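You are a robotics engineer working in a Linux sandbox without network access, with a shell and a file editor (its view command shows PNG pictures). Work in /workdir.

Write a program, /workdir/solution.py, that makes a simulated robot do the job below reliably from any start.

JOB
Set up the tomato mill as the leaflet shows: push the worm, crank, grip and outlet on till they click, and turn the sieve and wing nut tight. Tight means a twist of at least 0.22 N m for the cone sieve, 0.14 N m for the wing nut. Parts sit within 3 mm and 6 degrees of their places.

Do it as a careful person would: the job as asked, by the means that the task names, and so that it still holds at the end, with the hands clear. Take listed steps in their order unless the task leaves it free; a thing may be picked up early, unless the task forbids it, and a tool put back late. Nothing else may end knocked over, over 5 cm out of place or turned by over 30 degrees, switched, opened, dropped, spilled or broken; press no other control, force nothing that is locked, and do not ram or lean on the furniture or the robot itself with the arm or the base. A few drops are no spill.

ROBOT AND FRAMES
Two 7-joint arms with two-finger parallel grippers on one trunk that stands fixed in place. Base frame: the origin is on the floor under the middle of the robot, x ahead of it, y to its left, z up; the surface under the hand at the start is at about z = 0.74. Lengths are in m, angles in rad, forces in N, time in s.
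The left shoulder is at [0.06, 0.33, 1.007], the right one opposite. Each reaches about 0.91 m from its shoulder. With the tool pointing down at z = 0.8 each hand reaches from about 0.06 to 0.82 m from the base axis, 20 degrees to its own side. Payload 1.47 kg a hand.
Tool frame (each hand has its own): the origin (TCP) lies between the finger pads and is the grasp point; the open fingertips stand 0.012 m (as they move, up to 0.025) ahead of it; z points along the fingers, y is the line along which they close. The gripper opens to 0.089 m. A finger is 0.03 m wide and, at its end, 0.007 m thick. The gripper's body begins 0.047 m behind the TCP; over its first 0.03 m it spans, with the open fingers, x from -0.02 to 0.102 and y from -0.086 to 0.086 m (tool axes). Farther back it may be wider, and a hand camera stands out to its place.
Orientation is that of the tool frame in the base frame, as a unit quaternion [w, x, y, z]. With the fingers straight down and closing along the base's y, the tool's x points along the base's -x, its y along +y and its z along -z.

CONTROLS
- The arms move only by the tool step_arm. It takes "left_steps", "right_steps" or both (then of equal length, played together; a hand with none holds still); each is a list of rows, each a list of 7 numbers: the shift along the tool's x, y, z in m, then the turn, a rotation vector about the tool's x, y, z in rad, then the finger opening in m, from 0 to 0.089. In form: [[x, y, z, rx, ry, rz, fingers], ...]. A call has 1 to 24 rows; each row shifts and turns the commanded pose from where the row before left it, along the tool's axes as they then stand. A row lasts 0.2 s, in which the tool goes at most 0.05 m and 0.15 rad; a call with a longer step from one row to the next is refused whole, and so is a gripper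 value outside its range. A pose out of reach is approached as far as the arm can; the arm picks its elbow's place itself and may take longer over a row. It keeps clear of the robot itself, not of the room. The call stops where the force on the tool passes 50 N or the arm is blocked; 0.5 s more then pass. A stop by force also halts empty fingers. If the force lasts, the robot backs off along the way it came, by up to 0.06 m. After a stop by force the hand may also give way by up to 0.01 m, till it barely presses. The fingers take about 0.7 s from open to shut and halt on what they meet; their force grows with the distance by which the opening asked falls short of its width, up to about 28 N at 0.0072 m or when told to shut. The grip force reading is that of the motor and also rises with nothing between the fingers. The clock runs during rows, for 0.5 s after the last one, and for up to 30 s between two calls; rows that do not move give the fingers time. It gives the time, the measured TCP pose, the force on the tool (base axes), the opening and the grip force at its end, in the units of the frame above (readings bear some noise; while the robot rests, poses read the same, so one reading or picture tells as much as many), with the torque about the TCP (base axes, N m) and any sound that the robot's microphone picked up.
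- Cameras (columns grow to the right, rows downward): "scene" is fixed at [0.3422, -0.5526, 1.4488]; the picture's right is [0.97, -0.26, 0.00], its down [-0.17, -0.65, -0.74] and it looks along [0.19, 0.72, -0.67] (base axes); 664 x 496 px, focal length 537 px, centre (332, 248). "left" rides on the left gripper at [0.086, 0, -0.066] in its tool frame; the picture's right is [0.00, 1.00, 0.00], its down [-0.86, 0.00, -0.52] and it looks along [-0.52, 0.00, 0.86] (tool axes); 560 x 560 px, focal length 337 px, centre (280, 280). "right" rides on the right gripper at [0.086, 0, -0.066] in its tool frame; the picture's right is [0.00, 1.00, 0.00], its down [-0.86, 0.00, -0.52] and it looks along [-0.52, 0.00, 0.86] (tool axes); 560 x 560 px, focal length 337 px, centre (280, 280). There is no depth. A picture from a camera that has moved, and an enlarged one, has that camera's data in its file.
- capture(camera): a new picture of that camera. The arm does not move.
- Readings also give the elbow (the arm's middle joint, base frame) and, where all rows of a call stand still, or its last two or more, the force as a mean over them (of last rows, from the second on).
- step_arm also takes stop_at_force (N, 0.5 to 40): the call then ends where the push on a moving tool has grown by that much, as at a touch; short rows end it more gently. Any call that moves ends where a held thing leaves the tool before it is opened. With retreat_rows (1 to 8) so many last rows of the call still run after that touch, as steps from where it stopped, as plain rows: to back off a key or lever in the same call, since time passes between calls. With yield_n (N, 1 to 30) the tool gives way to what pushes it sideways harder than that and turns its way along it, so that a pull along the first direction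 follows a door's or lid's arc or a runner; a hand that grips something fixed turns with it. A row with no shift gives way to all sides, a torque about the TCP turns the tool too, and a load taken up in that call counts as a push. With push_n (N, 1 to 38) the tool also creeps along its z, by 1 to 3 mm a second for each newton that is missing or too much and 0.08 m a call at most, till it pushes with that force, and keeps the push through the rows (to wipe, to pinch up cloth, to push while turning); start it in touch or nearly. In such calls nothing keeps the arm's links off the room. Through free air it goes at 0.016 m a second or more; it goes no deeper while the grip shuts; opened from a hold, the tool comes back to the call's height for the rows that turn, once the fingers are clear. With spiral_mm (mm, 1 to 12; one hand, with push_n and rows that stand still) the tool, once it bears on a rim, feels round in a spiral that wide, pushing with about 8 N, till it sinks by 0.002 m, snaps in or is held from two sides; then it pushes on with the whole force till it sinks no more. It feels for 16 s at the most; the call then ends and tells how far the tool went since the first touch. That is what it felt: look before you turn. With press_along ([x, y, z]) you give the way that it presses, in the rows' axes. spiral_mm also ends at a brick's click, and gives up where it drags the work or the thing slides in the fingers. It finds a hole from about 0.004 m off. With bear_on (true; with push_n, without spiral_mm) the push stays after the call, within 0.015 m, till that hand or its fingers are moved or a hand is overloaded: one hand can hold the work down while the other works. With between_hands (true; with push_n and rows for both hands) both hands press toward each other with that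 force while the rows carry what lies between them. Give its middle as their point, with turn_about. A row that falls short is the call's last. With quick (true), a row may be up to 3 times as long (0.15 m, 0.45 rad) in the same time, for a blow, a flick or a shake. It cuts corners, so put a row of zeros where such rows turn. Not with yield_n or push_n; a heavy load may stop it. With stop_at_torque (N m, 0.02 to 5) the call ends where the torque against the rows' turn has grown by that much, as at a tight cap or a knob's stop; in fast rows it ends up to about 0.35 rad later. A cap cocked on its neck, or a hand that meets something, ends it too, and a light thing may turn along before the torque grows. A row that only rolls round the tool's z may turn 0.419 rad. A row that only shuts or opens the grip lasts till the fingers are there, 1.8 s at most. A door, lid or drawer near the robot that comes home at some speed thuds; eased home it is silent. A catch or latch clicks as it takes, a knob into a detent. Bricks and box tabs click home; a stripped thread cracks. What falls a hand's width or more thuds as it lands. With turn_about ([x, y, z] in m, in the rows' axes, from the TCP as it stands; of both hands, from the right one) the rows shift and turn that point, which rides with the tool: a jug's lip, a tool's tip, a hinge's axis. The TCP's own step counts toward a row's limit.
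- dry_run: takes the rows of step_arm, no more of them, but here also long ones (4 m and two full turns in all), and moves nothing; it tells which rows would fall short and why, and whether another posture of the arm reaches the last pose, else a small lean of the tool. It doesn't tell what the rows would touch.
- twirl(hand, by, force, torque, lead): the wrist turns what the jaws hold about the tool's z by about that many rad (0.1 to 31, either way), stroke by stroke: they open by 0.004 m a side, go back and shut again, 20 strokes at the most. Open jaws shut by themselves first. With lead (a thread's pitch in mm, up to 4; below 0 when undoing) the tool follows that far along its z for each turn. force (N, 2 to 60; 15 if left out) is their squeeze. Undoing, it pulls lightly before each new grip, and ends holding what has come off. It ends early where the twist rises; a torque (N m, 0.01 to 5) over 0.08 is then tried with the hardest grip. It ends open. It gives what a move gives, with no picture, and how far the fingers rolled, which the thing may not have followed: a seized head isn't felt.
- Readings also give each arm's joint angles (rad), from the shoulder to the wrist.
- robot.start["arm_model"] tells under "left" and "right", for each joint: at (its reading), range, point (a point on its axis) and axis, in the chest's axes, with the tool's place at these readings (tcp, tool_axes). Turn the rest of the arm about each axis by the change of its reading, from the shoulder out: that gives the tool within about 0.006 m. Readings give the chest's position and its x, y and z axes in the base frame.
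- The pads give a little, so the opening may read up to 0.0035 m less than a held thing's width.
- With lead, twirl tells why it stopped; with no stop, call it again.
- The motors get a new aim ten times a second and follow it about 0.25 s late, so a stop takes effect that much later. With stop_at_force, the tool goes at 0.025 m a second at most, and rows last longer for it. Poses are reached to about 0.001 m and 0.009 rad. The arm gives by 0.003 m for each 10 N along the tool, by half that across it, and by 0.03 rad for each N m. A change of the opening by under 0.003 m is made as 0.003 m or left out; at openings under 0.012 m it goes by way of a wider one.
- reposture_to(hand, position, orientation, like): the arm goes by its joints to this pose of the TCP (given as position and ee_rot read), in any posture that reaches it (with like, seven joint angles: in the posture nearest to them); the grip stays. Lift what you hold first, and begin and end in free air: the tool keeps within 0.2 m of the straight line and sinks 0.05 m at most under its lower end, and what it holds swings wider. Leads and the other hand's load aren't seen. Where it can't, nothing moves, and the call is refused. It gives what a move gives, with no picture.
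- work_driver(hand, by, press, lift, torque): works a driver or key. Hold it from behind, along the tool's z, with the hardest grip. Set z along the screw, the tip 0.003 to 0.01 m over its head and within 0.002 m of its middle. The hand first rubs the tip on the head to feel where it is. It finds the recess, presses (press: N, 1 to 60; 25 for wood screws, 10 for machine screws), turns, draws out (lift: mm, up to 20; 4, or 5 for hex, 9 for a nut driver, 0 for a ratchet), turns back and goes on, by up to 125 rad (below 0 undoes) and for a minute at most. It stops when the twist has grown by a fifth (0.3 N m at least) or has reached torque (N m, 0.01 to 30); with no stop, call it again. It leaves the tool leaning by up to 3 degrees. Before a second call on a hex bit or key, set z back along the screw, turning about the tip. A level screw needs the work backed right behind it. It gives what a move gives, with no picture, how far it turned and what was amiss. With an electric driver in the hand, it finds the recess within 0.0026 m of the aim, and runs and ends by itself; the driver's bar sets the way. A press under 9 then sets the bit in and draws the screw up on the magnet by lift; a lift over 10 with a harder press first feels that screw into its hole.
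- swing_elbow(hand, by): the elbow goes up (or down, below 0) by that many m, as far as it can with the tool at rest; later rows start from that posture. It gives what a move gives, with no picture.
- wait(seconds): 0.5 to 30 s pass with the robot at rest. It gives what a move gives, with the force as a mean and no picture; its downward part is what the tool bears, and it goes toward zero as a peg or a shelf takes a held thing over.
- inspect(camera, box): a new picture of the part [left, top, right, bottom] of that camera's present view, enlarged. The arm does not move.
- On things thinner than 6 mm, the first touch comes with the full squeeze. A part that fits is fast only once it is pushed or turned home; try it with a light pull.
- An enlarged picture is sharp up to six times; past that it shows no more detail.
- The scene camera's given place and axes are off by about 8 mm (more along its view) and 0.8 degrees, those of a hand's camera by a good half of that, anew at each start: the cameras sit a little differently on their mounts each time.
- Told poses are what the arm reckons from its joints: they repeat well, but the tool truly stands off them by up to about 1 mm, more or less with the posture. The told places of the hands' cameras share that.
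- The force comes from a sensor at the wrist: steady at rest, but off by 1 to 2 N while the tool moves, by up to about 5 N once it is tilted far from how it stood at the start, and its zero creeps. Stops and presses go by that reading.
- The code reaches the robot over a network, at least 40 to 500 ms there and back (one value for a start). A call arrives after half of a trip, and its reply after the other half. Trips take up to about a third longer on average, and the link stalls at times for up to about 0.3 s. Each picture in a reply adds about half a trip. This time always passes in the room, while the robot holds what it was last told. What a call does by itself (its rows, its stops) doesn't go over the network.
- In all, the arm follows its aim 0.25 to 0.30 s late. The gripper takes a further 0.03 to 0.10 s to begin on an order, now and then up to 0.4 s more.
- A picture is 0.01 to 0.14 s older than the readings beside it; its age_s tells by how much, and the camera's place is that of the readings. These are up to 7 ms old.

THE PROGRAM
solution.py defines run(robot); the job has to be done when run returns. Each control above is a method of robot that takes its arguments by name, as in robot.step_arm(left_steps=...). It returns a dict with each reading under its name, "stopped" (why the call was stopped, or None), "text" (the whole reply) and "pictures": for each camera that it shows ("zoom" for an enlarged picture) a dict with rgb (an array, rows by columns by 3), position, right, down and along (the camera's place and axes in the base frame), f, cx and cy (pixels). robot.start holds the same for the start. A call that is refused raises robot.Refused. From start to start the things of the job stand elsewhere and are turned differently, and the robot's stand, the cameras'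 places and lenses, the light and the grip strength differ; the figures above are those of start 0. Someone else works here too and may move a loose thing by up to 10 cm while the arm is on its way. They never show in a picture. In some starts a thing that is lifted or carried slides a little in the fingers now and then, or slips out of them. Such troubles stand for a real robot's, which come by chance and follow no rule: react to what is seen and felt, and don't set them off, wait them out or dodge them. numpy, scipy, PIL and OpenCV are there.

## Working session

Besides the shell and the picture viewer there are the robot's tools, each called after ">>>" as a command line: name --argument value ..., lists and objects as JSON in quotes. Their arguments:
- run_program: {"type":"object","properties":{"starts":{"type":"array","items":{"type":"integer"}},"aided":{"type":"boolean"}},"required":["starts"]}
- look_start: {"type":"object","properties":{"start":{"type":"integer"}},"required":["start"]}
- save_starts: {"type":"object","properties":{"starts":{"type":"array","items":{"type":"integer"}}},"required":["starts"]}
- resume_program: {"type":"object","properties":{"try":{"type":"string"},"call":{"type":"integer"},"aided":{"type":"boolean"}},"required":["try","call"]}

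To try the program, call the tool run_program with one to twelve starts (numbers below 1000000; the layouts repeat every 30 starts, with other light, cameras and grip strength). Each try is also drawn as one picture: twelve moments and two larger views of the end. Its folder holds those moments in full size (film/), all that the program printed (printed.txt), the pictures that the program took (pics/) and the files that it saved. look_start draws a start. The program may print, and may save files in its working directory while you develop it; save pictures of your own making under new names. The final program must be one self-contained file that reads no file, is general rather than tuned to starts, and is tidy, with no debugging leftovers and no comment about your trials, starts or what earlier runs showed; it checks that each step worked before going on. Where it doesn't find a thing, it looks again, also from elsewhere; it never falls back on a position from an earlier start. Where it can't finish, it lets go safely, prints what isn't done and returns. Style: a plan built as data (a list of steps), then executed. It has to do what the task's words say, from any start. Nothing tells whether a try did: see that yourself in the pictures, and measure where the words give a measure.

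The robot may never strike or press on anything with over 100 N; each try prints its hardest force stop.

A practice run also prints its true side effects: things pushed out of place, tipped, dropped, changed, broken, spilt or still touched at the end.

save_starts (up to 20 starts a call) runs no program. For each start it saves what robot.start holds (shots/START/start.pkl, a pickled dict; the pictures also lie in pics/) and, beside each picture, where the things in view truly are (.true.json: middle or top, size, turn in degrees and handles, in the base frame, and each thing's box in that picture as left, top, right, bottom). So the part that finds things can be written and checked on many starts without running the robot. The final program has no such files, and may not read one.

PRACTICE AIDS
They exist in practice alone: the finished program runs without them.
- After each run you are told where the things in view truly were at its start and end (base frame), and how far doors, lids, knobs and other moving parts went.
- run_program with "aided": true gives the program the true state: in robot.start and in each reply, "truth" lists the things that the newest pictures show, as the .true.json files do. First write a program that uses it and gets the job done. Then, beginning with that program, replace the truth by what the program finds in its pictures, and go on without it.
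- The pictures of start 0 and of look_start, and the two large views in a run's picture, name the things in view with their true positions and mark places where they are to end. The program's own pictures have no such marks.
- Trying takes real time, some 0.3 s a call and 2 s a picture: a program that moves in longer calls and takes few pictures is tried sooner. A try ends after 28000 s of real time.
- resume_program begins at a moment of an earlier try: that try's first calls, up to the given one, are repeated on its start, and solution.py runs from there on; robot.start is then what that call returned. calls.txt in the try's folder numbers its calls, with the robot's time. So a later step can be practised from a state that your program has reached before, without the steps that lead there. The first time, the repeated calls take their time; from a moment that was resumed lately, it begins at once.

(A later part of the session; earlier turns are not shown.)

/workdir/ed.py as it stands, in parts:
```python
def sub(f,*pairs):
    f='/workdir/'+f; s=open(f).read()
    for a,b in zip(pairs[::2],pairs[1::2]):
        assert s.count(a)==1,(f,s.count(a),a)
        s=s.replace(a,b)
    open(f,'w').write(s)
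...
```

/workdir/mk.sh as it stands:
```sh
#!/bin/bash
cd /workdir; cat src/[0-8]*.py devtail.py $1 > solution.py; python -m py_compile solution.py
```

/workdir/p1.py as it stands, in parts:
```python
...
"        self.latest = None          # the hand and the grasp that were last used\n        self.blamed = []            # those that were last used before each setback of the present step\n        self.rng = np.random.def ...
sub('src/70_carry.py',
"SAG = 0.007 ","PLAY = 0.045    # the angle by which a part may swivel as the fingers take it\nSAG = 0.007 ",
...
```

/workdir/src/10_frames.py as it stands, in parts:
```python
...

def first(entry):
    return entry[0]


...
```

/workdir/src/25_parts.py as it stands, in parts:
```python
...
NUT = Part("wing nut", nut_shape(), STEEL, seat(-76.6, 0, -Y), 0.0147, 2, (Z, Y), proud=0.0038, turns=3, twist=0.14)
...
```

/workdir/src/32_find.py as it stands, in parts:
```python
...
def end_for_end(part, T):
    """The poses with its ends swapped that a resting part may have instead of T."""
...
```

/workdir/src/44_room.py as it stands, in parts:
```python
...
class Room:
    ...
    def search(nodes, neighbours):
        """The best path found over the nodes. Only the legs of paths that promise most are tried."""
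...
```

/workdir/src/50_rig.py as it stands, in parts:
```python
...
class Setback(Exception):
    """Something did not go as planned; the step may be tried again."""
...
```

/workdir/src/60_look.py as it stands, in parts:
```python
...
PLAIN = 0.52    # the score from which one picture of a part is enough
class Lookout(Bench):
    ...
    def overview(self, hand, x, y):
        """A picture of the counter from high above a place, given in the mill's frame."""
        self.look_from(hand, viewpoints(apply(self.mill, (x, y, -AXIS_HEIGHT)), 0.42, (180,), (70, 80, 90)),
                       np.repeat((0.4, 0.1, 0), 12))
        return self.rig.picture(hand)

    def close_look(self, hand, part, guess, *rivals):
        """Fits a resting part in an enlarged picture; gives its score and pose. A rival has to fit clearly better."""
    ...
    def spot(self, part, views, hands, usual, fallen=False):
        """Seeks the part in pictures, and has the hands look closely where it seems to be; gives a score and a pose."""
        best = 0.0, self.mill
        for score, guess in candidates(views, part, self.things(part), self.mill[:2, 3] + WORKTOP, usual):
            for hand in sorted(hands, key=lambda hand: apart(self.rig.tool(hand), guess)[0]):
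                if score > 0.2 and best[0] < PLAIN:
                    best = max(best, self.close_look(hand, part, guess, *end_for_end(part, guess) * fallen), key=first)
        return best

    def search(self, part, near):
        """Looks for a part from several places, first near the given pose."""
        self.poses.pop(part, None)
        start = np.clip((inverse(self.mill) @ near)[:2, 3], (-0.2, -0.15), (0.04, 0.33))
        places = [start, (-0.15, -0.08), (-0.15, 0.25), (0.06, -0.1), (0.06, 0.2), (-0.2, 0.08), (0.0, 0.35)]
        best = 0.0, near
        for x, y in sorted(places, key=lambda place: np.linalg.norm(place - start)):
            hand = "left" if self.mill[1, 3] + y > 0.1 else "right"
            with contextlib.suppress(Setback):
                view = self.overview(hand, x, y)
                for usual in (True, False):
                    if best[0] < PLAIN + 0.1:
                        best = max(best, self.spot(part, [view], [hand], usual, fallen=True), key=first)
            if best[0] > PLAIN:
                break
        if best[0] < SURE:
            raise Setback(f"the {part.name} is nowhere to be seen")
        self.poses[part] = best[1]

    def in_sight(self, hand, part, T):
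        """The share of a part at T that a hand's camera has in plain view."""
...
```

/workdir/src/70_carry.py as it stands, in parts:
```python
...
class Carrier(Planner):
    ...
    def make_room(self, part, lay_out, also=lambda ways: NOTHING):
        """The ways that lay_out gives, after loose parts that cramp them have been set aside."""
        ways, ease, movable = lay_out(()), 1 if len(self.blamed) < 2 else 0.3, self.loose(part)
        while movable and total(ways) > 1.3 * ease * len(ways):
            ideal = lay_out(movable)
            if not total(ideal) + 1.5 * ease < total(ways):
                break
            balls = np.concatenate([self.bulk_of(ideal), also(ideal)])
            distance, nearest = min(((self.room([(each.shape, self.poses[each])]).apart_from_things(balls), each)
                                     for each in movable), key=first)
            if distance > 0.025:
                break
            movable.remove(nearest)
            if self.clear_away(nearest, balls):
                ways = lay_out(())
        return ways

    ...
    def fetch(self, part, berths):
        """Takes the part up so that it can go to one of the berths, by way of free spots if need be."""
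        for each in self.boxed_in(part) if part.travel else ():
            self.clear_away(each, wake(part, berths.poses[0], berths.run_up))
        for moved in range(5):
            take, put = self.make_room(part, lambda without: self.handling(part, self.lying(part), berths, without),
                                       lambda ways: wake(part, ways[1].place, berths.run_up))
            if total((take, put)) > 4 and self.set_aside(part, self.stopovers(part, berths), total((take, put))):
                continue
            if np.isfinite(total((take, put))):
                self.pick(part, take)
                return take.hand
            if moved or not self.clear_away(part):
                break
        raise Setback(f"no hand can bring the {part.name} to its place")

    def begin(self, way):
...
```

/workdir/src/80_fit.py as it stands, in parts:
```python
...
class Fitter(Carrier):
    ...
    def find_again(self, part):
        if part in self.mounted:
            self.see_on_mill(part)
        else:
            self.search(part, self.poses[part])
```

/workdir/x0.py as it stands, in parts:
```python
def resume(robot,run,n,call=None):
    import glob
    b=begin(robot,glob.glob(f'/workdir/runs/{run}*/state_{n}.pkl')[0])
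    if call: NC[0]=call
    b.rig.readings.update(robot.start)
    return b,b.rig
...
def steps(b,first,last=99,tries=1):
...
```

```bash
cd /workdir && cat src/44_room.py src/50_rig.py src/32_find.py
```

```text
# ---------------------------------------------------------------- keeping clear

# What stands round the bolted mill, as boxes in mm in its frame.
SURROUNDINGS = MM * np.array([
    [(-2000, 480, -900), (2000, 900, 2000)],    # side wall
    [(390, -2000, -900), (900, 2000, 2000)],    # back wall
    [(-130, -350, -130), (100, -250, -105)],    # foot of the stave rack
    [(-121, -328, -130), (75, -260, -12)],      # its staves
    [(-260, -900, -130), (-160, -234, -95)],    # small parts of the grape press
    [(-125, -900, -130), (140, -410, -30)],     # its tray
    [(-30, -600, -130), (60, -500, 200)],       # its spindle
    [(115, -900, -130), (330, -290, 140)],      # its leaflet
])
WORKTOP = MM * np.array([(-305, -240), (200, 470)])
FAR = 0.04


def bounds(points):
    return np.float32([points.min(0), points.max(0)])


class Room:
    """What one arm must keep clear of: counter, surroundings, things as (shape, pose), and balls."""

    def __init__(self, mill, floor, things, balls=()):
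        self.mill, self.floor, self.balls = mill, floor, balls
        self.boxes = np.float32(SURROUNDINGS + mill[:3, 3])
        self.things = [(shape, inverse(T), bounds(apply(T, shape.corners))) for shape, T in things]

    def clearance(self, centres, radii, counter=True):
        """The least clearance in each row of balls, up to FAR. Large balls stand for rougher shapes."""
        radii = np.broadcast_to(np.float32(radii + 0.2 * np.maximum(radii - 0.008, 0)), centres.shape[:-1]).ravel()
        points = centres.reshape(-1, 3)
        columns = np.ascontiguousarray(points.T, np.float32)
        free = np.minimum(columns[2] - radii - (self.floor if counter else 0), FAR)

        def outside(box):
            return np.sqrt(sum(np.maximum(np.maximum(low - column, column - high), 0) ** 2
                               for column, low, high in zip(columns, *box))) - radii

        for box in self.boxes:
            free = np.minimum(free, outside(box))
        for shape, to_shape, box in self.things:
            near = np.flatnonzero(outside(box) < free)
            free[near] = np.minimum(free[near], shape.distance(apply(to_shape, points[near])) - radii[near])
        if len(self.balls):
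            near = np.flatnonzero(outside(bounds(self.balls[:, :3])) - 0.08 < free)
            distance = (cdist(points[near], self.balls[:, :3]) - self.balls[:, 3]).min(1)
            free[near] = np.minimum(free[near], distance - radii[near] - 0.015)
        return free.reshape(centres.shape[:-1]).min(-1, initial=FAR)

    def apart_from_things(self, balls):
        return min((shape.distance(apply(to_shape, balls[:, :3])) - balls[:, 3]).min() for shape, to_shape, _ in self.things)

    def around(self, poses, balls, counter=True):
        """The clearance of balls carried by each pose."""
        return self.clearance(spread_out(poses, balls[:, :3]), balls[:, 3], counter)


def follow(arm, room, ways, now):
    """For each way (a row of tool poses) the cost of the best posture in which to begin it, and that posture."""
    costs, best = np.full(len(ways), np.inf), np.zeros((len(ways), 7))
    if not len(ways):
        return costs, best
    first, way = arm.postures(ways[:, 0])
    habit = 0.03 * ((first - now) ** 2) @ (0.5, 1, 0.5, 1, 1, 1, 0.3) + 0.02 * first ** 2 @ (1, 3, 1, 0, 2, 0, 0)
    q, worst = first, np.zeros(len(first))
    for k in range(ways.shape[1]):
        q, reached = arm.solve(ways[way, k], q, 4)
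        worst = np.maximum(worst, arm.strain(q) + 2 * crowding(arm.clearance(q, room), 0.035))
        alive = reached & np.isfinite(worst)
        first, way, habit, q, worst = (values[alive] for values in (first, way, habit, q, worst))
    order = np.argsort(-(habit + worst))
    costs[way[order]], best[way[order]] = (habit + worst)[order], first[order]
    return costs, best


def shortest(lengths):
    """The length and the nodes of the shortest path from node 0 to node 1."""
    reached, before = dijkstra(lengths, indices=1, return_predecessors=True)
    path = [0]
    while before[path[-1]] >= 0:
        path.append(before[path[-1]])
    return reached[0], path


def route(arm, room, start, goal, balls, laden, rng):
    """Postures through which the joints can go straight from start to goal; None if there are none.

    The balls ride with the tool. A laden hand stays low and over the counter where it can.
    """
    ends = np.array([start, goal])
    end_tools = arm.tcp(ends)

    def clearance(q):
        return np.stack([arm.clearance(q, room) + 0.01, room.around(arm.tcp(q), balls)], 1)

    at_ends = np.minimum(clearance(ends) - 0.001, 0.7 * clearance(ends))

    def free(q):
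        away = np.linalg.norm(q[:, None] - ends, axis=2)[..., None]
        return (clearance(q) > np.minimum(ample, (at_ends + ample * np.maximum(away - 0.1, 0)).min(1))).all(1)

    def toll(q):
        x, _, z = (arm.tcp(q)[:, :3, 3] - room.mill[:3, 3]).T
        risk = 20 * np.maximum(WORKTOP[0, 0] + 0.05 - x, 0) + 6 * np.maximum(z - 0.05, 0)
        return np.mean(risk if laden else 6 * np.maximum(0.05 - z, 0))

    def search(nodes, neighbours):
        """The best path found over the nodes. Only the legs of paths that promise most are tried."""
        nodes = np.concatenate([ends, nodes])
        lengths = np.linalg.norm((nodes[:, None] - nodes) * (0.7, 1, 0.7, 1, 0.7, 0.7, 0.3), axis=2) + 0.3
        far = np.argsort(np.argsort(lengths)) > neighbours
        lengths[far & far.T] = np.inf
        proven = np.full_like(lengths, np.inf)
        for tried in range(2 * len(nodes) + 30):
            hope, path = shortest(lengths)
            cost, safe_path = shortest(proven)
            if cost <= hope * (1.001 + (tried / 50) ** 2):
                break
            a, b = next(leg for leg in zip(path, path[1:]) if not np.isfinite(proven[leg]))
            q = np.linspace(nodes[a], nodes[b], int(lengths[a, b] / 0.04))[1:-1]
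            clear = free(q[::5]).all() and free(q).all()
            length = lengths[a, b] * (1 + toll(q)) if clear else np.inf
            lengths[a, b] = lengths[b, a] = proven[a, b] = proven[b, a] = length
        return nodes[safe_path[1:]] if np.isfinite(cost) else None

    exits = np.repeat(ends, 3, 0)
    outward = unit([way for tool in end_tools for way in (Z, -tool[:3, 2], Z - X)])
    for _ in range(5):
        tools = arm.tcp(exits[-6:])
        tools[:, :3, 3] += 0.055 * outward
        exits = np.concatenate([exits, arm.solve(tools, exits[-6:], 4)[0]])
    for count, neighbours, ample in ((40, 100, 0.02), (150, 10, 0.015), (400, 10, 0.01), (800, 12, 0.005)):
        base = rng.choice([0, 1, 0.5, 0.3, 0.7], count, p=[0.3, 0.3, 0.2, 0.1, 0.1])[:, None] * (goal - start) + start
        size = rng.uniform(0.2, min(1 + count / 150, 2.5), (count, 1))
        tools = arm.tcp(base)
        tools[:, :3, 3] += size * (rng.normal((-0.03, 0, 0.1), 0.07, (count, 3)) - 0.05 * tools[:, :3, 2])
        nodes = arm.solve(tools, base, 6)[0] + size * rng.normal(0, 0.07 + count / 8000, (count, 7))
        nodes = np.concatenate([exits[6:], nodes])
        path = search(nodes[(arm.slack(nodes) > 0.15) & np.isfinite(arm.strain(nodes)) & free(nodes)], neighbours)
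        if path is not None:
            shorter = search(path[:-1], len(path)) if len(path) > 2 else None
            return path if shorter is None else shorter
    return None


# ---------------------------------------------------------------- the robot

class Setback(Exception):
    """Something did not go as planned; the step may be tried again."""


class Rig:
    """The robot's controls in terms of poses, with the newest readings."""

    def __init__(self, robot):
        self.robot, self.readings = robot, dict(robot.start)
        chest = pose(robot.start["chest position"], np.array(robot.start["chest axes"]).T)
        self.arms = {hand: Arm(hand, robot.start["arm_model"][hand], chest) for hand in HANDS}
        self.eyes = {hand: Eye(robot.start["pictures"][hand]) for hand in HANDS}
        self.asked = dict.fromkeys(HANDS, OPEN)
        self.trim = dict.fromkeys(HANDS, np.eye(4))
        self.idle = dict.fromkeys(HANDS, np.zeros(3))
        self.clicked = False    # whether the last sound of a push fit was one that took

    def call(self, control, **arguments):
        try:
            reply = getattr(self.robot, control)(**arguments)
        except self.robot.Refused as refusal:
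            raise Setback(f"{control} was refused: {refusal}") from None
        self.readings.update(reply)
        for sound in re.findall("snap|click|pop", str(reply.get("heard"))):
            self.clicked = sound != "pop"
        return reply

    def joints(self, hand):
        return np.array(self.readings[hand + "_joint angles"])

    def gap(self, hand):
        return round(float(np.clip(self.readings[hand + "_finger_gap"], 0, OPEN)), 4)

    def force(self, hand):
        return np.array(self.readings[hand + "_contact_force"])

    def torque(self, hand):
        return np.array(self.readings[hand + "_wrist_torque"])

    def told(self, hand):
        rotation = Rotation.from_quat(np.roll(self.readings[hand + "_ee_rot"], -1)).as_matrix()
        return pose(self.readings[hand + "_position"], rotation)

    def tool(self, hand):
        return self.trim[hand] @ self.told(hand)

    def rest(self):
        """Lets the arms come to rest in free air, and notes what their sensors read there."""
        self.call("wait", seconds=0.5)
        self.idle = {hand: self.force(hand) for hand in HANDS}

    def rows(self, hand, steps, **options):
        rows = [[*map(float, step), float(self.asked[hand])] for step in steps]
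        return self.call("step_arm", **{hand + "_steps": rows}, **options)

    def glide(self, hand, *goals, pace=0.02, spin=0.1, **options):
        """Moves the tool straight through the goals, by pace (m) and spin (rad) a row at most."""
        poses = [self.tool(hand)]
        for goal in goals:
            poses += between(poses[-1], goal, pace, spin)
        steps = [untwist(inverse(a) @ b) for a, b in zip(poses, poses[1:])]
        for first in range(0, len(steps), 24):
            reply = self.rows(hand, steps[first:first + 24], **options)
            if reply["stopped"]:
                break
        return reply

    def arrive(self, hand, goal, **options):
        """Glides to a goal in free air, and makes up for what the arm falls short."""
        for _ in range(3):
            distance, angle = apart(self.tool(hand), goal)
            if distance < 1.1 * MM and angle < 0.012 or self.glide(hand, goal, **options)["stopped"]:
                break

    def bearing(self, hand, direction, force):
        """The options with which rows bear along a direction with a force."""
        return dict(push_n=float(np.clip(force - self.idle[hand] @ direction, 1, 38)),
                    press_along=(direction @ self.tool(hand)[:3, :3]).tolist())

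    def push(self, hand, direction, force, rows, **options):
        return self.rows(hand, [np.zeros(6)] * rows, **self.bearing(hand, direction, force), **options)

    def twisting(self, hand, T):
        """The torque on the tool about the z axis of a pose."""
        return (self.torque(hand) + np.cross(self.tool(hand)[:3, 3] - T[:3, 3], self.force(hand))) @ T[:3, 2]

    def grip(self, hand, opening):
        self.asked[hand] = min(max(opening, 0.0), OPEN)
        return self.rows(hand, [np.zeros(6)])

    def give_way(self, hand):
        """Backs a hand away from whatever presses on it."""
        push = self.force(hand) - self.idle[hand]
        if np.linalg.norm(push) > 4:
            self.glide(hand, pose(unit(push) * 0.008) @ self.tool(hand), pace=0.004)

    def leg(self, hand, q, room, balls):
        """Goes straight by the joints to a posture in one move; gives None if that is too far for one.

        The tool sways on long legs, so they have to be short where the balls that ride with it pass near
        things. The tightest legs, and short ones that the robot refuses, are felt along row by row.
        """
        now = self.joints(hand)
        tools = self.arms[hand].tcp(np.linspace(now, q, 21))
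        places = tools[:, :3, 3]
        bend = np.linalg.norm(places - np.linspace(places[0], places[-1], 21), axis=1).max()
        dip, span = places[[0, -1], 2].min() - places[:, 2].min(), np.abs(q - now).max()
        swayed = tools[2:-2, None] @ np.array([turn(axis * min(0.16 * span, 0.3)) for axis in (X, Y, -X, -Y)])
        clearance = room.around(swayed, np.vstack([balls, WRIST]) if span > 0.4 else balls).min()
        if bend < 0.15 and dip < 0.035 and clearance > (0.014 if span > 0.4 else 0.006):
            quaternion = np.roll(Rotation.from_matrix(tools[-1, :3, :3]).as_quat(), 1)
            with contextlib.suppress(Setback):
                return self.call("reposture_to", hand=hand, position=(places[-1] - self.eyes[hand].offset).tolist(),
                                 orientation=quaternion.tolist(), like=q.tolist())
        return None if span > 0.4 else self.glide(hand, *tools[10::10], pace=0.005, spin=0.04, stop_at_force=8)

    def swing(self, hand, q, room, balls):
        """Goes straight by the joints to a posture, in as few legs as will do."""
        for _ in range(30):
            now = self.joints(hand)
            for share in 0.5 ** np.arange(6):
                reply = self.leg(hand, now + share * (q - now), room, balls)
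                if reply:
                    break
            if reply["stopped"]:
                self.give_way(hand)
                raise Setback(f"the {hand} arm stopped on its way: {reply['stopped']}")
            if share == 1:
                return
        raise Setback(f"the {hand} arm does not come into the posture that it needs")

    def picture(self, hand, point=None, radius=None):
        """The hand camera's whole view, or the part of it round a point; None if the point is out of view."""
        eye = self.eyes[hand]
        if point is None:
            picture = self.call("capture", camera=hand)["pictures"][hand]
        else:
            x, y, z = apply(inverse(self.tool(hand) @ eye.mount), point)
            middle = np.array([x, y]) / max(z, 0.01) * eye.f + eye.centre
            half = int(np.clip(radius / max(z, 0.01) * eye.f, eye.size / 12, eye.size / 2))
            if (np.abs(middle - eye.size / 2) > (eye.size + half) / 2).any():
                return None
            left, top = np.clip(middle - half, 0, eye.size - 2 * half).astype(int).tolist()
            reply = self.call("inspect", camera=hand, box=[left, top, left + 2 * half, top + 2 * half])
            picture = reply["pictures"]["zoom"]
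        view = View(picture, eye, self.gap(hand))
        self.trim[hand] = view.tool @ inverse(self.told(hand))
        return view


# ---------------------------------------------------------------- finding shapes

def nudged(T, x, about=(0, 0, 0)):
    """T shifted and turned along the base's axes by six numbers, about a point of its own."""
    pivot = apply(T, about)
    return pose(pivot + x[:3]) @ turn(x[3:6]) @ pose(-pivot) @ T


def likeness(view, colour):
    """How near each pixel's hue is to a colour (0 to 1); a paler or deeper shade counts for less."""
    colour = np.float32(colour)
    off = tones(view.rgb, 1.2)[..., 1:] - view.eye.grey - colour
    shade = (off @ colour / (colour @ colour + 0.001))[..., None] * colour
    return np.exp(-0.5 * ((off - 0.4 * shade) ** 2).sum(-1) / (0.035 + 0.12 * np.linalg.norm(colour)) ** 2)


WAYS = 12   # edges are told apart by so many directions


@functools.lru_cache(maxsize=4)
def edge_maps(view):
    """How well each pixel suits an edge of each direction, beyond the clutter round it."""
    slope, maps = view.slope(1), []
    size = (slope ** 2).sum(-1)
    for angle in np.arange(WAYS) * np.pi / WAYS:
        square_on = (slope @ np.float32([np.cos(angle), np.sin(angle)])) ** 2 / (size + 1e-9)
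        near = cv2.GaussianBlur(cv2.dilate(square_on ** 6 * size / (size + 3), np.ones((3, 3))), (0, 0), 0.8)
        maps.append(near - 0.6 * cv2.GaussianBlur(near, (0, 0), 7))
    return np.array(maps)


class Chart:
    """A picture made ready for a search: its edges, without those of the things that are known."""

    def __init__(self, view, things):
        self.view = view
        free = np.ones(view.rgb.shape[:2], np.uint8)
        cover = view.cover(things)
        for triangle in np.round(view.project(cover[cover[:, :, 2].min(1) > 0.006])).astype(np.int32):
            cv2.fillConvexPoly(free, triangle, 0)
        self.free = cv2.erode(free, np.ones((7, 7)), borderValue=0).astype(np.float32)
        self.edges = edge_maps(view) * self.free

    def pixels(self, points, shifts):
        """Flat pixel numbers of base-frame points for each shift over the counter: shifts by points."""
        to_camera = inverse(self.view.camera)
        seen, moved = apply(to_camera, points).astype(np.float32), (shifts @ to_camera[:3, :2].T).astype(np.float32)
        scale = self.view.f / np.maximum(seen[:, 2] + moved[:, 2:], 0.01)
        column, row = (np.clip((seen[:, k] + moved[:, k:k + 1]) * scale + float(self.view.centre[k] + 0.5),
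                               0, int(self.view.size[k]) - 1).astype(np.int32) for k in (0, 1))
        return row * int(self.view.size[0]) + column

    def votes(self, shape, T, shifts, hues):
        """For the shape at T, moved by each shift: how well the picture shows it, and how much could show."""
        local = inverse(self.view.camera) @ T
        edge, part, normals, _ = shape.outline(inverse(local)[:3, 3], 70)
        points, front = shape.on_edges(edge, part), shape.front(local)
        keep = ~hidden(apply(local, points), front)
        points, normals = points[keep], normals[keep] @ local[:3, :3].T
        way = np.round(np.arctan2(normals[:, 1], normals[:, 0]) * WAYS / np.pi).astype(np.int32) % WAYS
        pixels = self.pixels(apply(T, points), shifts)
        votes = self.edges.take(pixels + way * self.free.size).mean(1)
        if hues is not None:
            votes *= 0.15 + hues.take(self.pixels(apply(T, shape.dots), shifts)).mean(1)
        return votes, self.free.take(pixels[:, ::2]).mean(1)


def sweep(charts, shape, rests, area, colour=None, count=4, step=0.003):
    """Tries the shape in each of its rests all over an area of the counter; gives the likeliest poses."""
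    grid = np.stack(np.meshgrid(*[np.arange(low, high, step) for low, high in zip(*area)], indexing="ij"), -1)
    spots = grid.reshape(-1, 2)
    hues = [None if colour is None else likeness(chart.view, colour) for chart in charts]
    middle, busy = apply(rests[0], shape.middle)[None], []
    for chart, hue in zip(charts, hues):
        marks = chart.edges.max(0) * (1 if hue is None else cv2.dilate(hue, np.ones((5, 5))))
        width = 2 * int(min(shape.radius, 0.04) * chart.view.f / (chart.view.camera[2, 3] - TABLE)) + 1
        busy.append(cv2.blur(marks, (width, width)).ravel()[chart.pixels(middle, spots)[:, 0]] > 0.04)
    worth = np.flatnonzero(np.any(busy, 0))
    _, patches = np.unique(np.floor(spots[worth] / 0.15), axis=0, return_inverse=True)
    best, which = np.zeros(len(spots)), np.zeros(len(spots), int)
    for patch in np.unique(patches):
        cells = worth[patches == patch]
        centre = spots[cells].mean(0)
        useful = [k for k in range(len(charts)) if busy[k][cells].any()]
        for number, rest in enumerate(rests):
            votes, seen = np.sum([charts[k].votes(shape, shift(*centre) @ rest, spots[cells] - centre, hues[k])
                                  for k in useful], 0)
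            score = votes / (seen + 0.6)
            which[cells[score > best[cells]]] = number
            best[cells] = np.maximum(best[cells], score)
    around = ndimage.maximum_filter(best.reshape(grid.shape[:2]), int(max(0.02, min(shape.radius, 0.06)) / step)).ravel()
    peaks = np.flatnonzero((best == around) & (best > 0.5 * best.max()))
    return [shift(*spots[k]) @ rests[which[k]] for k in peaks[np.argsort(-best[peaks])][:count]]


def settle(views, shape, T, spread, reaches, things=(), count=400, play=0.4 * MM):
    """The pose near T at which the shape fits the pictures, and the share of its edges that they bear out.

    Each picture's place may be off by play.
    """
    def place(view, k):
        to_camera = inverse(view.camera)
        return lambda x: to_camera @ pose(x[6 + 3 * k:9 + 3 * k]) @ nudged(T, x, shape.middle)

    sights = [Sight(view, shape, place(view, k), view.cover(things), count) for k, view in enumerate(views)]
    x, support = fit(sights, np.r_[spread, np.full(3 * len(views), play)], reaches)
    return nudged(T, x, shape.middle), support


def calibrate(eyes, views, mill, reaches):
    """Sets both eyes right by pictures of the mill and of their own fingers; gives the mill's pose."""
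    def own_numbers(eye, x):
        return x[6 + 9 * eyes.index(eye):][:9]

    def fingers_in(view):
        return lambda x: inverse(view.eye.mount @ twist(own_numbers(view.eye, x)[:6]))

    def mill_in(view, k):
        to_tool, to_camera = inverse(view.tool), fingers_in(view)
        return lambda x: (to_camera(x) @ to_tool @ pose(x[24 + 3 * k:][:3] - own_numbers(view.eye, x)[6:])
                          @ nudged(mill, x))

    sights = [Sight(view, MILL, mill_in(view, k), view.cover()) for k, view in enumerate(views)]
    own = [Sight(view, fingers(view.gap), fingers_in(view), knuckles(view.gap).front(inverse(view.eye.mount)))
           for view in views]
    spread = MM * np.r_[10, 10, 0.01, 0.01, 0.01, 10, np.tile((4, 4, 8, 10, 10, 10, 0.6, 0.6, 0.6), 2),
                        np.full(3 * len(views), 0.3)]
    x, _ = fit(own, spread, [reach / 2 for reach in reaches if reach > 2])
    x, _ = fit(sights + own, spread, reaches, x)
    for eye in eyes:
        eye.mount, eye.offset = eye.mount @ twist(own_numbers(eye, x)[:6]), eye.offset + own_numbers(eye, x)[6:]
    return nudged(mill, x)


def examine(views, part, guess, things, reaches):
    """Fits a resting part near a guess; gives a score from its edges and colour, and its pose."""
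    fits = [settle(views, part.shape, start, freedom(part, start), reaches, things, 600 if part is WORM else 300)
            for start in screwed_on(part, guess)]
    T, support = max(fits, key=lambda entry: entry[1])
    hues = []
    for view in views:
        dots = apply(inverse(view.camera) @ T, part.shape.dots)
        pixels = view.project(dots)
        column, row = pixels[view.shows(pixels) & ~hidden(dots, view.cover(things))].astype(int).T
        hues += list(likeness(view, part.colour)[row, column])
    return support * min(1, 0.3 + 1.4 * sum(hues) / (len(hues) + 1)), T


def candidates(views, part, things, area, usual):
    """Poses at which the pictures seem to show the part, with their scores, the best first."""
    guesses = sweep([Chart(view, things) for view in views], part.shape, rests_of(part, usual), area, part.colour)
    return sorted((examine(views, part, guess, things, (5, 3, 2)) for guess in guesses), key=lambda entry: -entry[0])


def screwed_on(part, T):
    """Poses that look much like T: the worm's flights fit again when it is screwed along."""
    if part is not WORM:
        return [T]
    return [T @ shift(z=0.02 * turns) @ turn(Z * 2 * np.pi * turns) for turns in np.linspace(-1, 1, 9)]


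def end_for_end(part, T):
    """The poses with its ends swapped that a resting part may have instead of T."""
    if abs(T[2, 2]) < 0.2 and part.sides != 1:
        return [nudged(T, np.r_[0, 0, 0, np.pi * Z], part.shape.middle)]
    if abs(T[2, 2]) > 0.99 and np.array_equal(part.ups[-1], -Z):
        return [nudged(T, np.r_[0, 0, 0, np.pi * X], part.shape.middle)]
    return []


def freedom(part, T):
    """How far a resting part may be from where it seems to be, in each of six ways."""
    if abs(T[2, 2]) > 0.999:
        return 0.005, 0.005, 0.0003, 1e-4, 1e-4, 0.2 if part.sides else 1e-4
    lean = {WORM: 0.03, CRANK: 0.002}.get(part, 0.05) + 0.2 * np.abs(T[:2, 2]) * (part is NUT)
    return 0.005, 0.005, 0.002 if part is WORM else 0.0007, *lean, 0.2
```

```bash
cd /workdir && sed -i 's/key=first/key=by_score/; s/^def first(entry):/def by_score(entry):/' src/*.py && grep -n "by_score" src/*.py | wc -l && cat > e3.py <<'EOF'
def run(robot):
    b,r=resume(robot,'063_start11',397)
    b.search(NUT,b.poses[NUT])
    steps(b,NUT,NUT,5)
EOF
./mk.sh "x0.py e3.py"; tail -3 runs/063_start11/calls.txt; ls runs/063_start11/*.pkl; cat sh ov2
```

```text
7
397 821.2 s inspect
398 853.9 s reposture_to
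399 855.2 s wait
runs/063_start11/meta.pkl
runs/063_start11/state_118.pkl
runs/063_start11/state_139.pkl
runs/063_start11/state_171.pkl
runs/063_start11/state_186.pkl
runs/063_start11/state_189.pkl
runs/063_start11/state_192.pkl
runs/063_start11/state_265.pkl
runs/063_start11/state_282.pkl
runs/063_start11/state_296.pkl
runs/063_start11/state_345.pkl
runs/063_start11/state_369.pkl
runs/063_start11/state_37.pkl
runs/063_start11/state_397.pkl
runs/063_start11/state_82.pkl
runs/063_start11/state_97.pkl
#!/bin/bash
# sh run first last [width]: the log between two calls, shortened
awk -v a=$2 -v b=$3 '{ if (match($0,/^\[ *[0-9]+\]/)) n=substr($0,2,RLENGTH-2)+0; else if (match($0,/^ +[0-9]+ t=/)) n=$1+0; if (n>=a && n<=b) print }' /workdir/runs/$1/log.txt | sed -e 's/ t=[0-9.]*//' -e 's/M=\[[^]]*\] //' -e 's/like=.*\] *\(STOP\)\?/\1/' -e 's/\(left\|right\) joints allow[^]]*\]//' -e "s/'press_along': \[[^]]*\],\?//" -e 's/\([0-9]\.[0-9][0-9]\)[0-9]*/\1/g' -e 's/  */ /g' -e 's/step_arm/s/;s/reposture_to/rp/' | cut -c1-${4:-150}
#!/bin/bash
/workdir/ov $1 | uniq | sed -e 's/\[ *[0-9]*\] [a-z ]* [0-9]*\/[0-9]*; //g' | cut -c1-160
```

>>> resume_program --try "063_start11" --call 397 --aided true

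```text
start 11: the program ran to its end; ended at 836 s after 6 calls; force stops 0; side effects: none; picture: runs/064_start11/film.png
truly, at the start (base frame, m): brass bush middle [0.602, -0.047, 0.745], turned -175.0 degrees; red hopper middle [0.407, 0.548, 0.778], turned 76.0 degrees; beech pusher middle [0.431, 0.373, 0.796], turned -150.0 degrees; sauce dish middle [0.571, 0.574, 0.758], turned 84.0 degrees; skin cup middle [0.577, 0.439, 0.763], turned 84.0 degrees; white worm middle [0.342, 0.329, 0.766], turned 87.0 degrees; cone sieve middle [0.55, 0.285, 0.794], turned -45.0 degrees; skin outlet middle [0.455, 0.228, 0.759], turned -179.0 degrees; mill crank middle [0.415, 0.144, 0.752], turned 1.0 degrees; wing nut middle [0.533, 0.01, 0.753], turned -113.0 degrees; crank grip middle [0.637, 0.059, 0.768], turned -121.0 degrees; oak stave middle [0.495, -0.099, 0.801], turned -180.0 degrees; oak stave middle [0.535, -0.099, 0.801], turned -180.0 degrees; oak stave middle [0.495, -0.151, 0.801], turned -180.0 degrees; worm rest middle [0.342, 0.319, 0.751], turned -93.0 degrees; oak stave middle [0.535, -0.151, 0.801], turned -180.0 degrees
truly, at the end (base frame, m): brass bush middle [0.6, 0.118, 0.87], turned 180.0 degrees; red hopper middle [0.407, 0.548, 0.778], turned 76.0 degrees; beech pusher middle [0.431, 0.373, 0.796], turned -150.0 degrees; sauce dish middle [0.571, 0.574, 0.758], turned 84.0 degrees; skin cup middle [0.577, 0.439, 0.763], turned 84.0 degrees; white worm middle [0.6, 0.194, 0.87], turned 0.0 degrees; cone sieve middle [0.493, 0.296, 0.794], turned -46.0 degrees; skin outlet middle [0.69, 0.469, 0.759], turned 46.0 degrees; mill crank middle [0.6, 0.088, 0.825], turned 1.0 degrees; wing nut middle [0.516,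 0.053, 0.75], turned 174.0 degrees; crank grip middle [0.363, -0.042, 0.752], turned -140.0 degrees; oak stave middle [0.535, -0.099, 0.801], turned -180.0 degrees; oak stave middle [0.495, -0.099, 0.801], turned -180.0 degrees; oak stave middle [0.575, -0.099, 0.801], turned -180.0 degrees; oak stave middle [0.615, -0.099, 0.801], turned -180.0 degrees; oak stave middle [0.535, -0.151, 0.801], turned -180.0 degrees
```

```bash
cd /workdir && ./sh 064_start11 0 9999 170 | head -50; cat runs/064_start11/printed.txt | head
```

```text
[397] > search (wing nut .)
 398 rp r p=[ -80.97 -141.98 194.44] F=[ 1.2 -0.2 -2. ] g=12.0/0.1 dq 0.06 
 399 wait r {'seconds': 0.5} p=[ -81.27 -142.18 194.33] F=[ 1.1 -0.3 -1.7] g=12.0/0.1 
[401] close_look right wing nut 0.23 [524.44 59.92 752.34] moved [3.09 2.39]
[402] close_look right wing nut 0.27 [517.43 40.78 752.36] moved [2.28 2.67]
[403] close_look right wing nut 0.53 [511.68 290.68 749.95] moved [4.39 7.66]
[403] ===== turn the wing nut tight
[403] > put_on (wing nut)
[403] < boxed_in (wing nut) () cpu 0.0
[403] < handling (wing nut . . ()) (Way(inf) Way(inf)) cpu 0.6
[403] < handling (wing nut . . (hopper cup pusher dish sieve outlet grip)) (Way(inf) Way(inf)) cpu 0.3
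[403] < handling (wing nut . . ()) (Way(0.45 right w20 tilt40 at [-210. -60. -130.] z [-0.56 0.32 -0.77]) Way(0.62 right w20 tilt40 at [ -0. -80. 0.] z [ 0.45 0.77 -0.45]
[403] < handling (wing nut . . ()) (Way(inf) Way(inf)) cpu 0.4
[403] < handling (wing nut . . (hopper cup pusher dish sieve outlet grip)) (Way(inf) Way(inf)) cpu 0.4
[403] < handling (wing nut . . () (. . . . . . . . . . . . . . . . . . . . . (Way(0.99 right w42 tilt50 at [-196. -49. -120.] z [-0.32 0.56 -0.77]) Way(2.09 right w42 til
[403] > set_aside (wing nut (. .) .)
[403] < handling (wing nut . . () (. . . . . . . . . . . . . . . . . . . . . (Way(inf) Way(inf)) cpu 13.3
[403] < handling (wing nut . . () (. . . . . . . . . . . . . . . . . . . . . (Way(inf) Way(inf)) cpu 5.8
[403] < set_aside (wing nut (. .) .) False cpu 19.1
[403] > set_aside (wing nut (.))
[403] < handling (wing nut . . () (. . . . . . . . . . . . . . . . . . . . . (Way(inf) Way(inf)) cpu 6.6
[403] < set_aside (wing nut (.)) False cpu 6.6
turn the wing nut tight: no hand can bring the wing nut to its place
[403] SNAPSHOT setback real 506s cpu 57s
[403] > put_on (wing nut)
[403] < boxed_in (wing nut) () cpu 0.0
[403] < handling (wing nut . . ()) (Way(inf) Way(inf)) cpu 0.5
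[403] < handling (wing nut . . (hopper cup pusher dish sieve outlet grip)) (Way(inf) Way(inf)) cpu 0.3
[403] < handling (wing nut . . ()) (Way(0.45 right w20 tilt40 at [-210. -60. -130.] z [-0.56 0.32 -0.77]) Way(0.62 right w20 tilt40 at [ -0. -80. 0.] z [ 0.45 0.77 -0.45]
[403] < handling (wing nut . . ()) (Way(inf) Way(inf)) cpu 0.4
[403] < handling (wing nut . . (hopper cup pusher dish sieve outlet grip)) (Way(inf) Way(inf)) cpu 0.4
[403] < handling (wing nut . . () (. . . . . . . . . . . . . . . . . . . . . (Way(0.99 right w42 tilt50 at [-196. -49. -120.] z [-0.32 0.56 -0.77]) Way(2.09 right w42 til
[403] > set_aside (wing nut (. .) .)
[403] < handling (wing nut . . () (. . . . . . . . . . . . . . . . . . . . . (Way(inf) Way(inf)) cpu 14.0
[403] < handling (wing nut . . () (. . . . . . . . . . . . . . . . . . . . . (Way(inf) Way(inf)) cpu 6.2
[403] < set_aside (wing nut (. .) .) False cpu 20.2
[403] > set_aside (wing nut (.))
[403] < handling (wing nut . . () (. . . . . . . . . . . . . . . . . . . . . (Way(inf) Way(inf)) cpu 6.3
[403] < set_aside (wing nut (.)) False cpu 6.3
turn the wing nut tight: no hand can bring the wing nut to its place
[403] SNAPSHOT setback real 553s cpu 104s
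[403] > put_on (wing nut)
[403] < boxed_in (wing nut) () cpu 0.0
[403] < handling (wing nut . . ()) (Way(inf) Way(inf)) cpu 0.4
[403] < handling (wing nut . . (hopper cup pusher dish sieve outlet grip)) (Way(inf) Way(inf)) cpu 0.3
[403] < handling (wing nut . . ()) (Way(0.45 right w20 tilt40 at [-210. -60. -130.] z [-0.56 0.32 -0.77]) Way(0.62 right w20 tilt40 at [ -0. -80. 0.] z [ 0.45 0.77 -0.45]
[403] < handling (wing nut . . (hopper cup pusher dish sieve outlet grip)) (Way(0.45 right w20 tilt40 at [-210. -60. -130.] z [-0.56 0.32 -0.77]) Way(0.62 right w20 tilt4
[403] < handling (wing nut . . ()) (Way(inf) Way(inf)) cpu 0.4
[403] < handling (wing nut . . (hopper cup pusher dish sieve outlet grip)) (Way(inf) Way(inf)) cpu 0.4
[403] < handling (wing nut . . () (. . . . . . . . . . . . . . . . . . . . . (Way(0.99 right w42 tilt50 at [-196. -49. -120.] z [-0.32 0.56 -0.77]) Way(2.09 right w42 til
```

```bash
cd /workdir && ls runs/064_start11 runs/064_start11/pics | head -40; cat mont.py; cat t33.py; cat src/30_fit.py
```

```text
runs/064_start11:
401_look_wingnut.jpg
402_look_wingnut.jpg
403_look_wingnut.jpg
calls.txt
film
film.png
log.txt
meta.pkl
pics
printed.txt
solution.py
state_403.pkl

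runs/064_start11/pics:
445_zoom.json
445_zoom.png
448_right.json
448_right.png
449_zoom.json
449_zoom.png
450_zoom.json
450_zoom.png
451_zoom.json
451_zoom.png
import sys
from PIL import Image
def mont(files, out, cols, scale=1.0, rot=0):
    ims=[Image.open(f).convert('RGB') for f in files]
    if rot: ims=[i.rotate(rot) for i in ims]
    w=int(max(i.width for i in ims)*scale); h=int(max(i.height for i in ims)*scale)
    rows=(len(ims)+cols-1)//cols
    M=Image.new('RGB',(w*cols,h*rows))
    for k,i in enumerate(ims):
        M.paste(i.resize((int(i.width*scale),int(i.height*scale)),Image.LANCZOS),((k%cols)*w,(k//cols)*h))
    M.save(out)
if __name__=='__main__':
    mont(sys.argv[4:],sys.argv[1],int(sys.argv[2]),float(sys.argv[3]))
def marr(arrs,out,cols,scale=1.0,labels=None):
    from PIL import ImageDraw
    ims=[Image.fromarray(a) for a in arrs]
    w=int(max(i.width for i in ims)*scale); h=int(max(i.height for i in ims)*scale)
    rows=(len(ims)+cols-1)//cols
    M=Image.new('RGB',(w*cols,h*rows))
    for k,i in enumerate(ims):
        M.paste(i.resize((int(i.width*scale),int(i.height*scale)),Image.LANCZOS),((k%cols)*w,(k//cols)*h))
        if labels: ImageDraw.Draw(M).text(((k%cols)*w+3,(k//cols)*h+3),str(labels[k]),fill=(255,255,0),stroke_width=1,stroke_fill=(0,0,0),font_size=14)
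    M.save(out)
# can each part be fetched from every way that it can lie, at places where it may drop?
from off import *; from off import _desc
import io,contextlib
rng=np.random.default_rng(int(sys.argv[1]))
for s in sys.argv[2:]:
    L=open(f'runs/058_start{s}/log.txt').read(); ns=[int(n) for n in re.findall(r'\[ *(\d+)\] SNAPSHOT [a-z ]* done',L)]
    for n,st in zip(ns,PLAN[1:12]):
        b=state(f'058_start{s}',n); p=st.part; out=[]
        a=b.poses[p][:2,3].copy(); z=(b.seat_of(p)@shift(z=p.travel+AHEAD))[:2,3]
        for up in p.ups:
          for rep in range(2):
            for _ in range(200):
                T=shift(*(a+(z-a)*rng.uniform()+rng.normal(0,0.03,2)))@turn(Z*rng.uniform(0,7))@resting(p,up)
                if b.room(b.things(p)).around(T[None],load_balls(p),counter=False)[0]>0: break
            b.poses[p]=T; berths=b.berths(p); loose=b.loose(p); keep={e:b.poses.pop(e) for e in loose}
            with contextlib.redirect_stdout(io.StringIO()):
                c=total(b.handling(p,b.lying(p),berths)); c2=np.nan
                if c>4: c2=min(total(b.handling(p,b.lying(p),sp,(),SHIFTING)) for sp in b.stopovers(p,berths))
            b.poses.update(keep)
            out.append('%.1f'%c+('' if c<=4 else '>%.1f'%c2)+(' @%s'%np.round(rel(b,T@pose(p.shape.middle))[:2]) if not min(c,c2)<16 else ''))
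          out.append('|')
        print(s,p.name,' '.join(out),flush=True)
# ---------------------------------------------------------------- fitting shapes to pictures

def tones(rgb, blur):
    """Brightness, red against green and green against blue, as logarithms."""
    light = np.log(cv2.GaussianBlur(np.float32(rgb[..., :3]), (0, 0), blur) + 25)
    return light @ np.float32([[0.3, 1, 0], [0.5, -1, 1], [0.2, 0, -1]])


class Eye:
    """A hand's camera: its true seat on the hand, its arm's standing error, and its colour cast."""

    def __init__(self, picture):
        self.mount, self.offset = CAMERA, np.zeros(3)
        self.grey = np.median(tones(picture["rgb"], 2)[::8, ::8, 1:], (0, 1))
        self.f, self.centre, self.size = picture["f"], (picture["cx"], picture["cy"]), min(picture["rgb"].shape[:2])


class View:
    """A hand camera's picture, with the opening that its hand had."""

    def __init__(self, picture, eye, gap):
        self.rgb, self.eye, self.gap = picture["rgb"], eye, gap
        self.told = aimed(picture["position"], picture["along"], picture["right"]) @ inverse(CAMERA)
        self.f, self.centre = picture["f"], np.array([picture["cx"], picture["cy"]]) - 0.5
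        self.size = np.array(self.rgb.shape[1::-1])
        self.slopes = {}

    @property
    def tool(self):
        return pose(self.eye.offset) @ self.told

    @property
    def camera(self):
        return self.tool @ self.eye.mount

    def cover(self, things=()):
        """The triangles, in the camera's frame, of the gripper and of things given as (shape, pose)."""
        gripper = [(fingers(self.gap), self.tool), (knuckles(self.gap), self.tool)]
        return np.concatenate([shape.front(inverse(self.camera) @ T) for shape, T in gripper + list(things)])

    def project(self, points):
        return points[..., :2] / np.maximum(points[..., 2:], 0.005) * self.f + self.centre

    def shows(self, pixels, border=4):
        return ((pixels > border) & (pixels < self.size - 1 - border)).all(-1)

    def slope(self, blur):
        """Each pixel's edge as a vector across it, in units of a just noticeable edge."""
        if blur not in self.slopes:
            soft = tones(self.rgb, blur)
            across, down = (cv2.Scharr(soft, -1, *order, scale=blur / 32) for order in ((1, 0), (0, 1)))
            lead = np.argmax(across ** 2 + down ** 2, -1)[..., None]
            slope = np.concatenate([np.take_along_axis(part, lead, -1) for part in (across, down)], -1)
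            level = np.exp(soft[..., :1])
            slope *= level / cv2.GaussianBlur(level, (0, 0), 4 * blur)[..., None]
            self.slopes[blur] = slope / max(0.009, 2.5 * np.percentile(np.hypot(*slope[::4, ::4].T), 35))
        return self.slopes[blur]

    def edges_across(self, pixels, normals, reach):
        """Edges on the lines through the pixels along their normals: offsets and how clear each is."""
        step = max(0.7, reach / 14)
        offsets = np.arange(-int(reach / step) - 2, int(reach / step) + 3) * step
        slope, sideways = self.slope(2 ** int(np.clip(np.log2(step) + 0.5, 0, 3))), normals[:, ::-1] * [-1, 1]
        mean = 0
        for aside in (-2, 0, 2):
            spots = (pixels + aside * max(step, 1) * sideways)[:, None] + offsets[:, None] * normals[:, None]
            mean = mean + cv2.remap(slope, spots.astype(np.float32), None, cv2.INTER_CUBIC) / 3
        strength = np.abs((mean * normals[:, None]).sum(-1))
        square_on = (strength ** 2 / ((mean ** 2).sum(-1) + 1e-9))[:, 1:-1]
        before, here, after = strength[:, :-2], strength[:, 1:-1], strength[:, 2:]
        peak = (here > before) & (here >= after)
        found = offsets[1:-1] + peak * 0.5 * step * (after - before) / np.maximum(2 * here - before - after, 1e-9)
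        clear = peak * square_on ** 4 * here ** 2 / (here ** 2 + 1)
        return found, clear, np.sqrt(here / (here.max(1, keepdims=True) + 1e-9))


@dataclass
class Sight:
    """One shape in one picture. place gives its pose in the camera's frame for the numbers being fitted."""
    view: View
    shape: Shape
    place: object
    cover: np.ndarray
    count: int = 500

    def trace(self, x):
        """The edge points that the picture shows: points on the shape, pixels, normals, contour flags."""
        T = self.place(x)
        edge, part, normals, contour = self.shape.outline(inverse(T)[:3, 3], self.count)
        points = self.shape.on_edges(edge, part)
        seen = apply(T, points)
        pixels = self.view.project(seen)
        keep = np.flatnonzero(self.view.shows(pixels) & (seen[:, 2] > 0.02))
        keep = keep[~hidden(seen[keep], np.concatenate([self.shape.front(T), self.cover]))]
        self.marks = edge[keep], part[keep]
        return points[keep], pixels[keep], unit((normals[keep] @ T[:3, :3].T)[:, :2]), contour[keep]

    def scale(self, x):
        """Pixels to the metre at the shape."""
        return self.view.f / max(apply(self.place(x), self.shape.middle)[2], 0.05)

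    def support(self, x, tolerance=0.5 * MM):
        """For each edge point that should show, how well the picture bears it out (0 to 1)."""
        _, pixels, normals, _ = self.trace(x)
        if not len(pixels):
            return np.zeros(0)
        width = max(1.0, tolerance * self.scale(x))
        found, clear, _ = self.view.edges_across(pixels, normals, 2 * width)
        return (clear * np.exp(-0.5 * (found / width) ** 2)).max(1)


def fit(sights, spread, reaches, x=None):
    """Moves the numbers x, each expected within its spread, till the shapes' edges lie on those pictured.

    Gives the numbers and the share of the edges that the pictures bear out.
    """
    spread = np.asarray(spread, float)
    x = np.zeros(len(spread)) if x is None else np.array(x, float)
    for reach in reaches:
        terms = []
        for sight in sights:
            points, pixels, normals, contour = sight.trace(x)
            if len(points) < 5:
                continue
            scale = sight.scale(x)
            moved = [sight.view.project(apply(sight.place(x + nudge), points)) for nudge in np.eye(len(x)) * 1e-6]
            J = ((np.array(moved) - pixels) * normals).sum(-1).T / 1e-6 * spread
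            width = max(reach * MM * scale, 2.0)
            found, clear, rank = sight.view.edges_across(pixels, normals, width)
            trust = np.where(contour, 1.0, 0.5) / (1 + (0.4 * MM * scale) ** 2)
            terms.append((J, found, clear * rank, width, trust))
        step = np.zeros(len(x))
        for narrowing in np.geomspace(0.7, 0.25, 10):
            matrix, pull = np.eye(len(x)), -x / spread
            for J, found, clear, width, trust in terms:
                near = clear * np.exp(-0.5 * ((found - (J @ step)[:, None]) / (narrowing * width)) ** 2)
                total = near.sum(1)
                weight = trust / (total + 0.3)
                matrix += J.T @ (J * (weight * total)[:, None])
                pull += J.T @ (weight * (near * found).sum(1))
            step = np.linalg.solve(matrix, pull)
        x += step * spread
    support = np.concatenate([sight.support(x) for sight in sights])
    return x, support.sum() / (len(support) + 10)
```

```bash
cd /workdir/runs/064_start11 && python ../../mont.py /tmp/m.png 4 0.7 pics/448_right.png 401*.jpg 402*.jpg 403*.jpg
```

```text
(no output)
```

View /tmp/m.png

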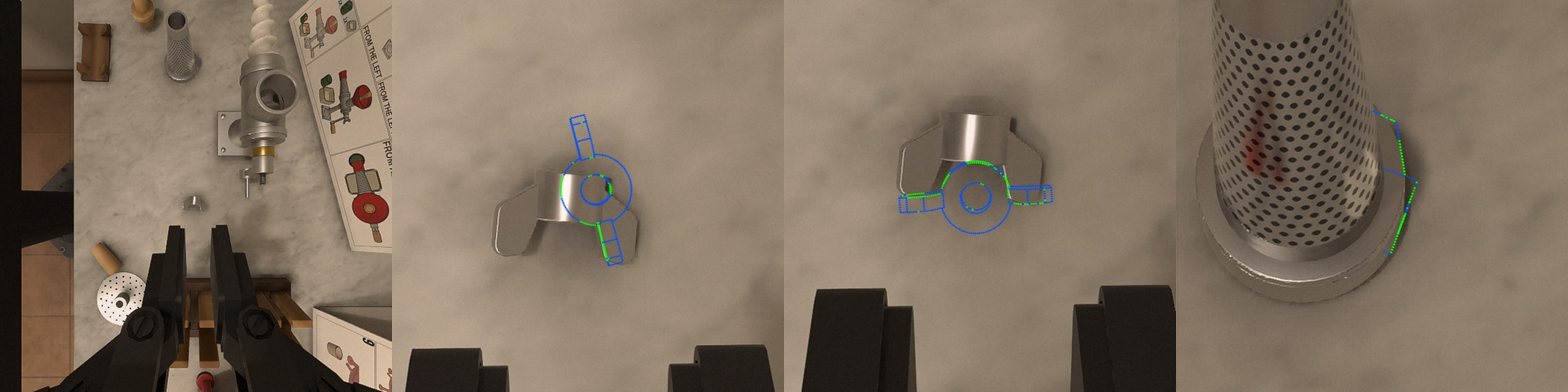

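```bash
cd /workdir && cat > /tmp/p.py <<'EOF'
from ed import *
sub('src/60_look.py','''                if score > 0.2 and best[0] < PLAIN:
                    best = max(best, self.close_look(hand, part, guess, *end_for_end(part, guess) * fallen), key=by_score)
''','''                if score > 0.2 and best[0] < PLAIN + 0.15 * fallen and self.in_sight(hand, part, guess) > 0.35:
                    rivals = end_for_end(part, guess) if fallen else ()
                    best = max(best, self.close_look(hand, part, guess, *rivals), key=by_score)
''','''                view = self.overview(hand, x, y)
''','''                view = self.overview(hand, *self.rng.normal((x, y), 0.01 * min(len(self.blamed), 3)))
''')
sub('src/70_carry.py','''                break
        raise Setback(f"no hand can bring''','''                break
        self.search(part, self.poses[part])
        raise Setback(f"no hand can bring''')
EOF
PYTHONPATH=. python /tmp/p.py; ./mk.sh "x0.py e3.py"
```

```text
(no output)
```

>>> resume_program --try "063_start11" --call 397 --aided true

```text
start 11: the program ran to its end; ended at 1335 s after 186 calls; force stops 0; side effects: none; picture: runs/065_start11/film.png
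truly, at the start (base frame, m): brass bush middle [0.602, -0.047, 0.745], turned -175.0 degrees; red hopper middle [0.407, 0.548, 0.778], turned 76.0 degrees; beech pusher middle [0.431, 0.373, 0.796], turned -150.0 degrees; sauce dish middle [0.571, 0.574, 0.758], turned 84.0 degrees; skin cup middle [0.577, 0.439, 0.763], turned 84.0 degrees; white worm middle [0.342, 0.329, 0.766], turned 87.0 degrees; cone sieve middle [0.55, 0.285, 0.794], turned -45.0 degrees; skin outlet middle [0.455, 0.228, 0.759], turned -179.0 degrees; mill crank middle [0.415, 0.144, 0.752], turned 1.0 degrees; wing nut middle [0.533, 0.01, 0.753], turned -113.0 degrees; crank grip middle [0.637, 0.059, 0.768], turned -121.0 degrees; oak stave middle [0.495, -0.099, 0.801], turned -180.0 degrees; oak stave middle [0.535, -0.099, 0.801], turned -180.0 degrees; oak stave middle [0.495, -0.151, 0.801], turned -180.0 degrees; worm rest middle [0.342, 0.319, 0.751], turned -93.0 degrees; oak stave middle [0.535, -0.151, 0.801], turned -180.0 degrees
truly, at the end (base frame, m): brass bush middle [0.6, 0.118, 0.87], turned 180.0 degrees; red hopper middle [0.407, 0.548, 0.778], turned 76.0 degrees; beech pusher middle [0.431, 0.373, 0.796], turned -150.0 degrees; sauce dish middle [0.571, 0.574, 0.758], turned 84.0 degrees; skin cup middle [0.577, 0.439, 0.763], turned 84.0 degrees; white worm middle [0.6, 0.194, 0.87], turned 0.0 degrees; cone sieve middle [0.493, 0.296, 0.794], turned -46.0 degrees; skin outlet middle [0.69, 0.469, 0.759], turned 46.0 degrees; mill crank middle [0.6, 0.088, 0.825], turned 1.0 degrees; wing nut middle [0.6, 0.08, 0.87], turned 0.0 degrees; crank grip middle [0.363, -0.042, 0.752], turned -140.0 degrees; oak stave middle [0.535, -0.099, 0.801], turned -180.0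 degrees; oak stave middle [0.575, -0.099, 0.801], turned -180.0 degrees; oak stave middle [0.495, -0.099, 0.801], turned -180.0 degrees; oak stave middle [0.615, -0.099, 0.801], turned -180.0 degrees; oak stave middle [0.655, -0.099, 0.801], turned -180.0 degrees
```

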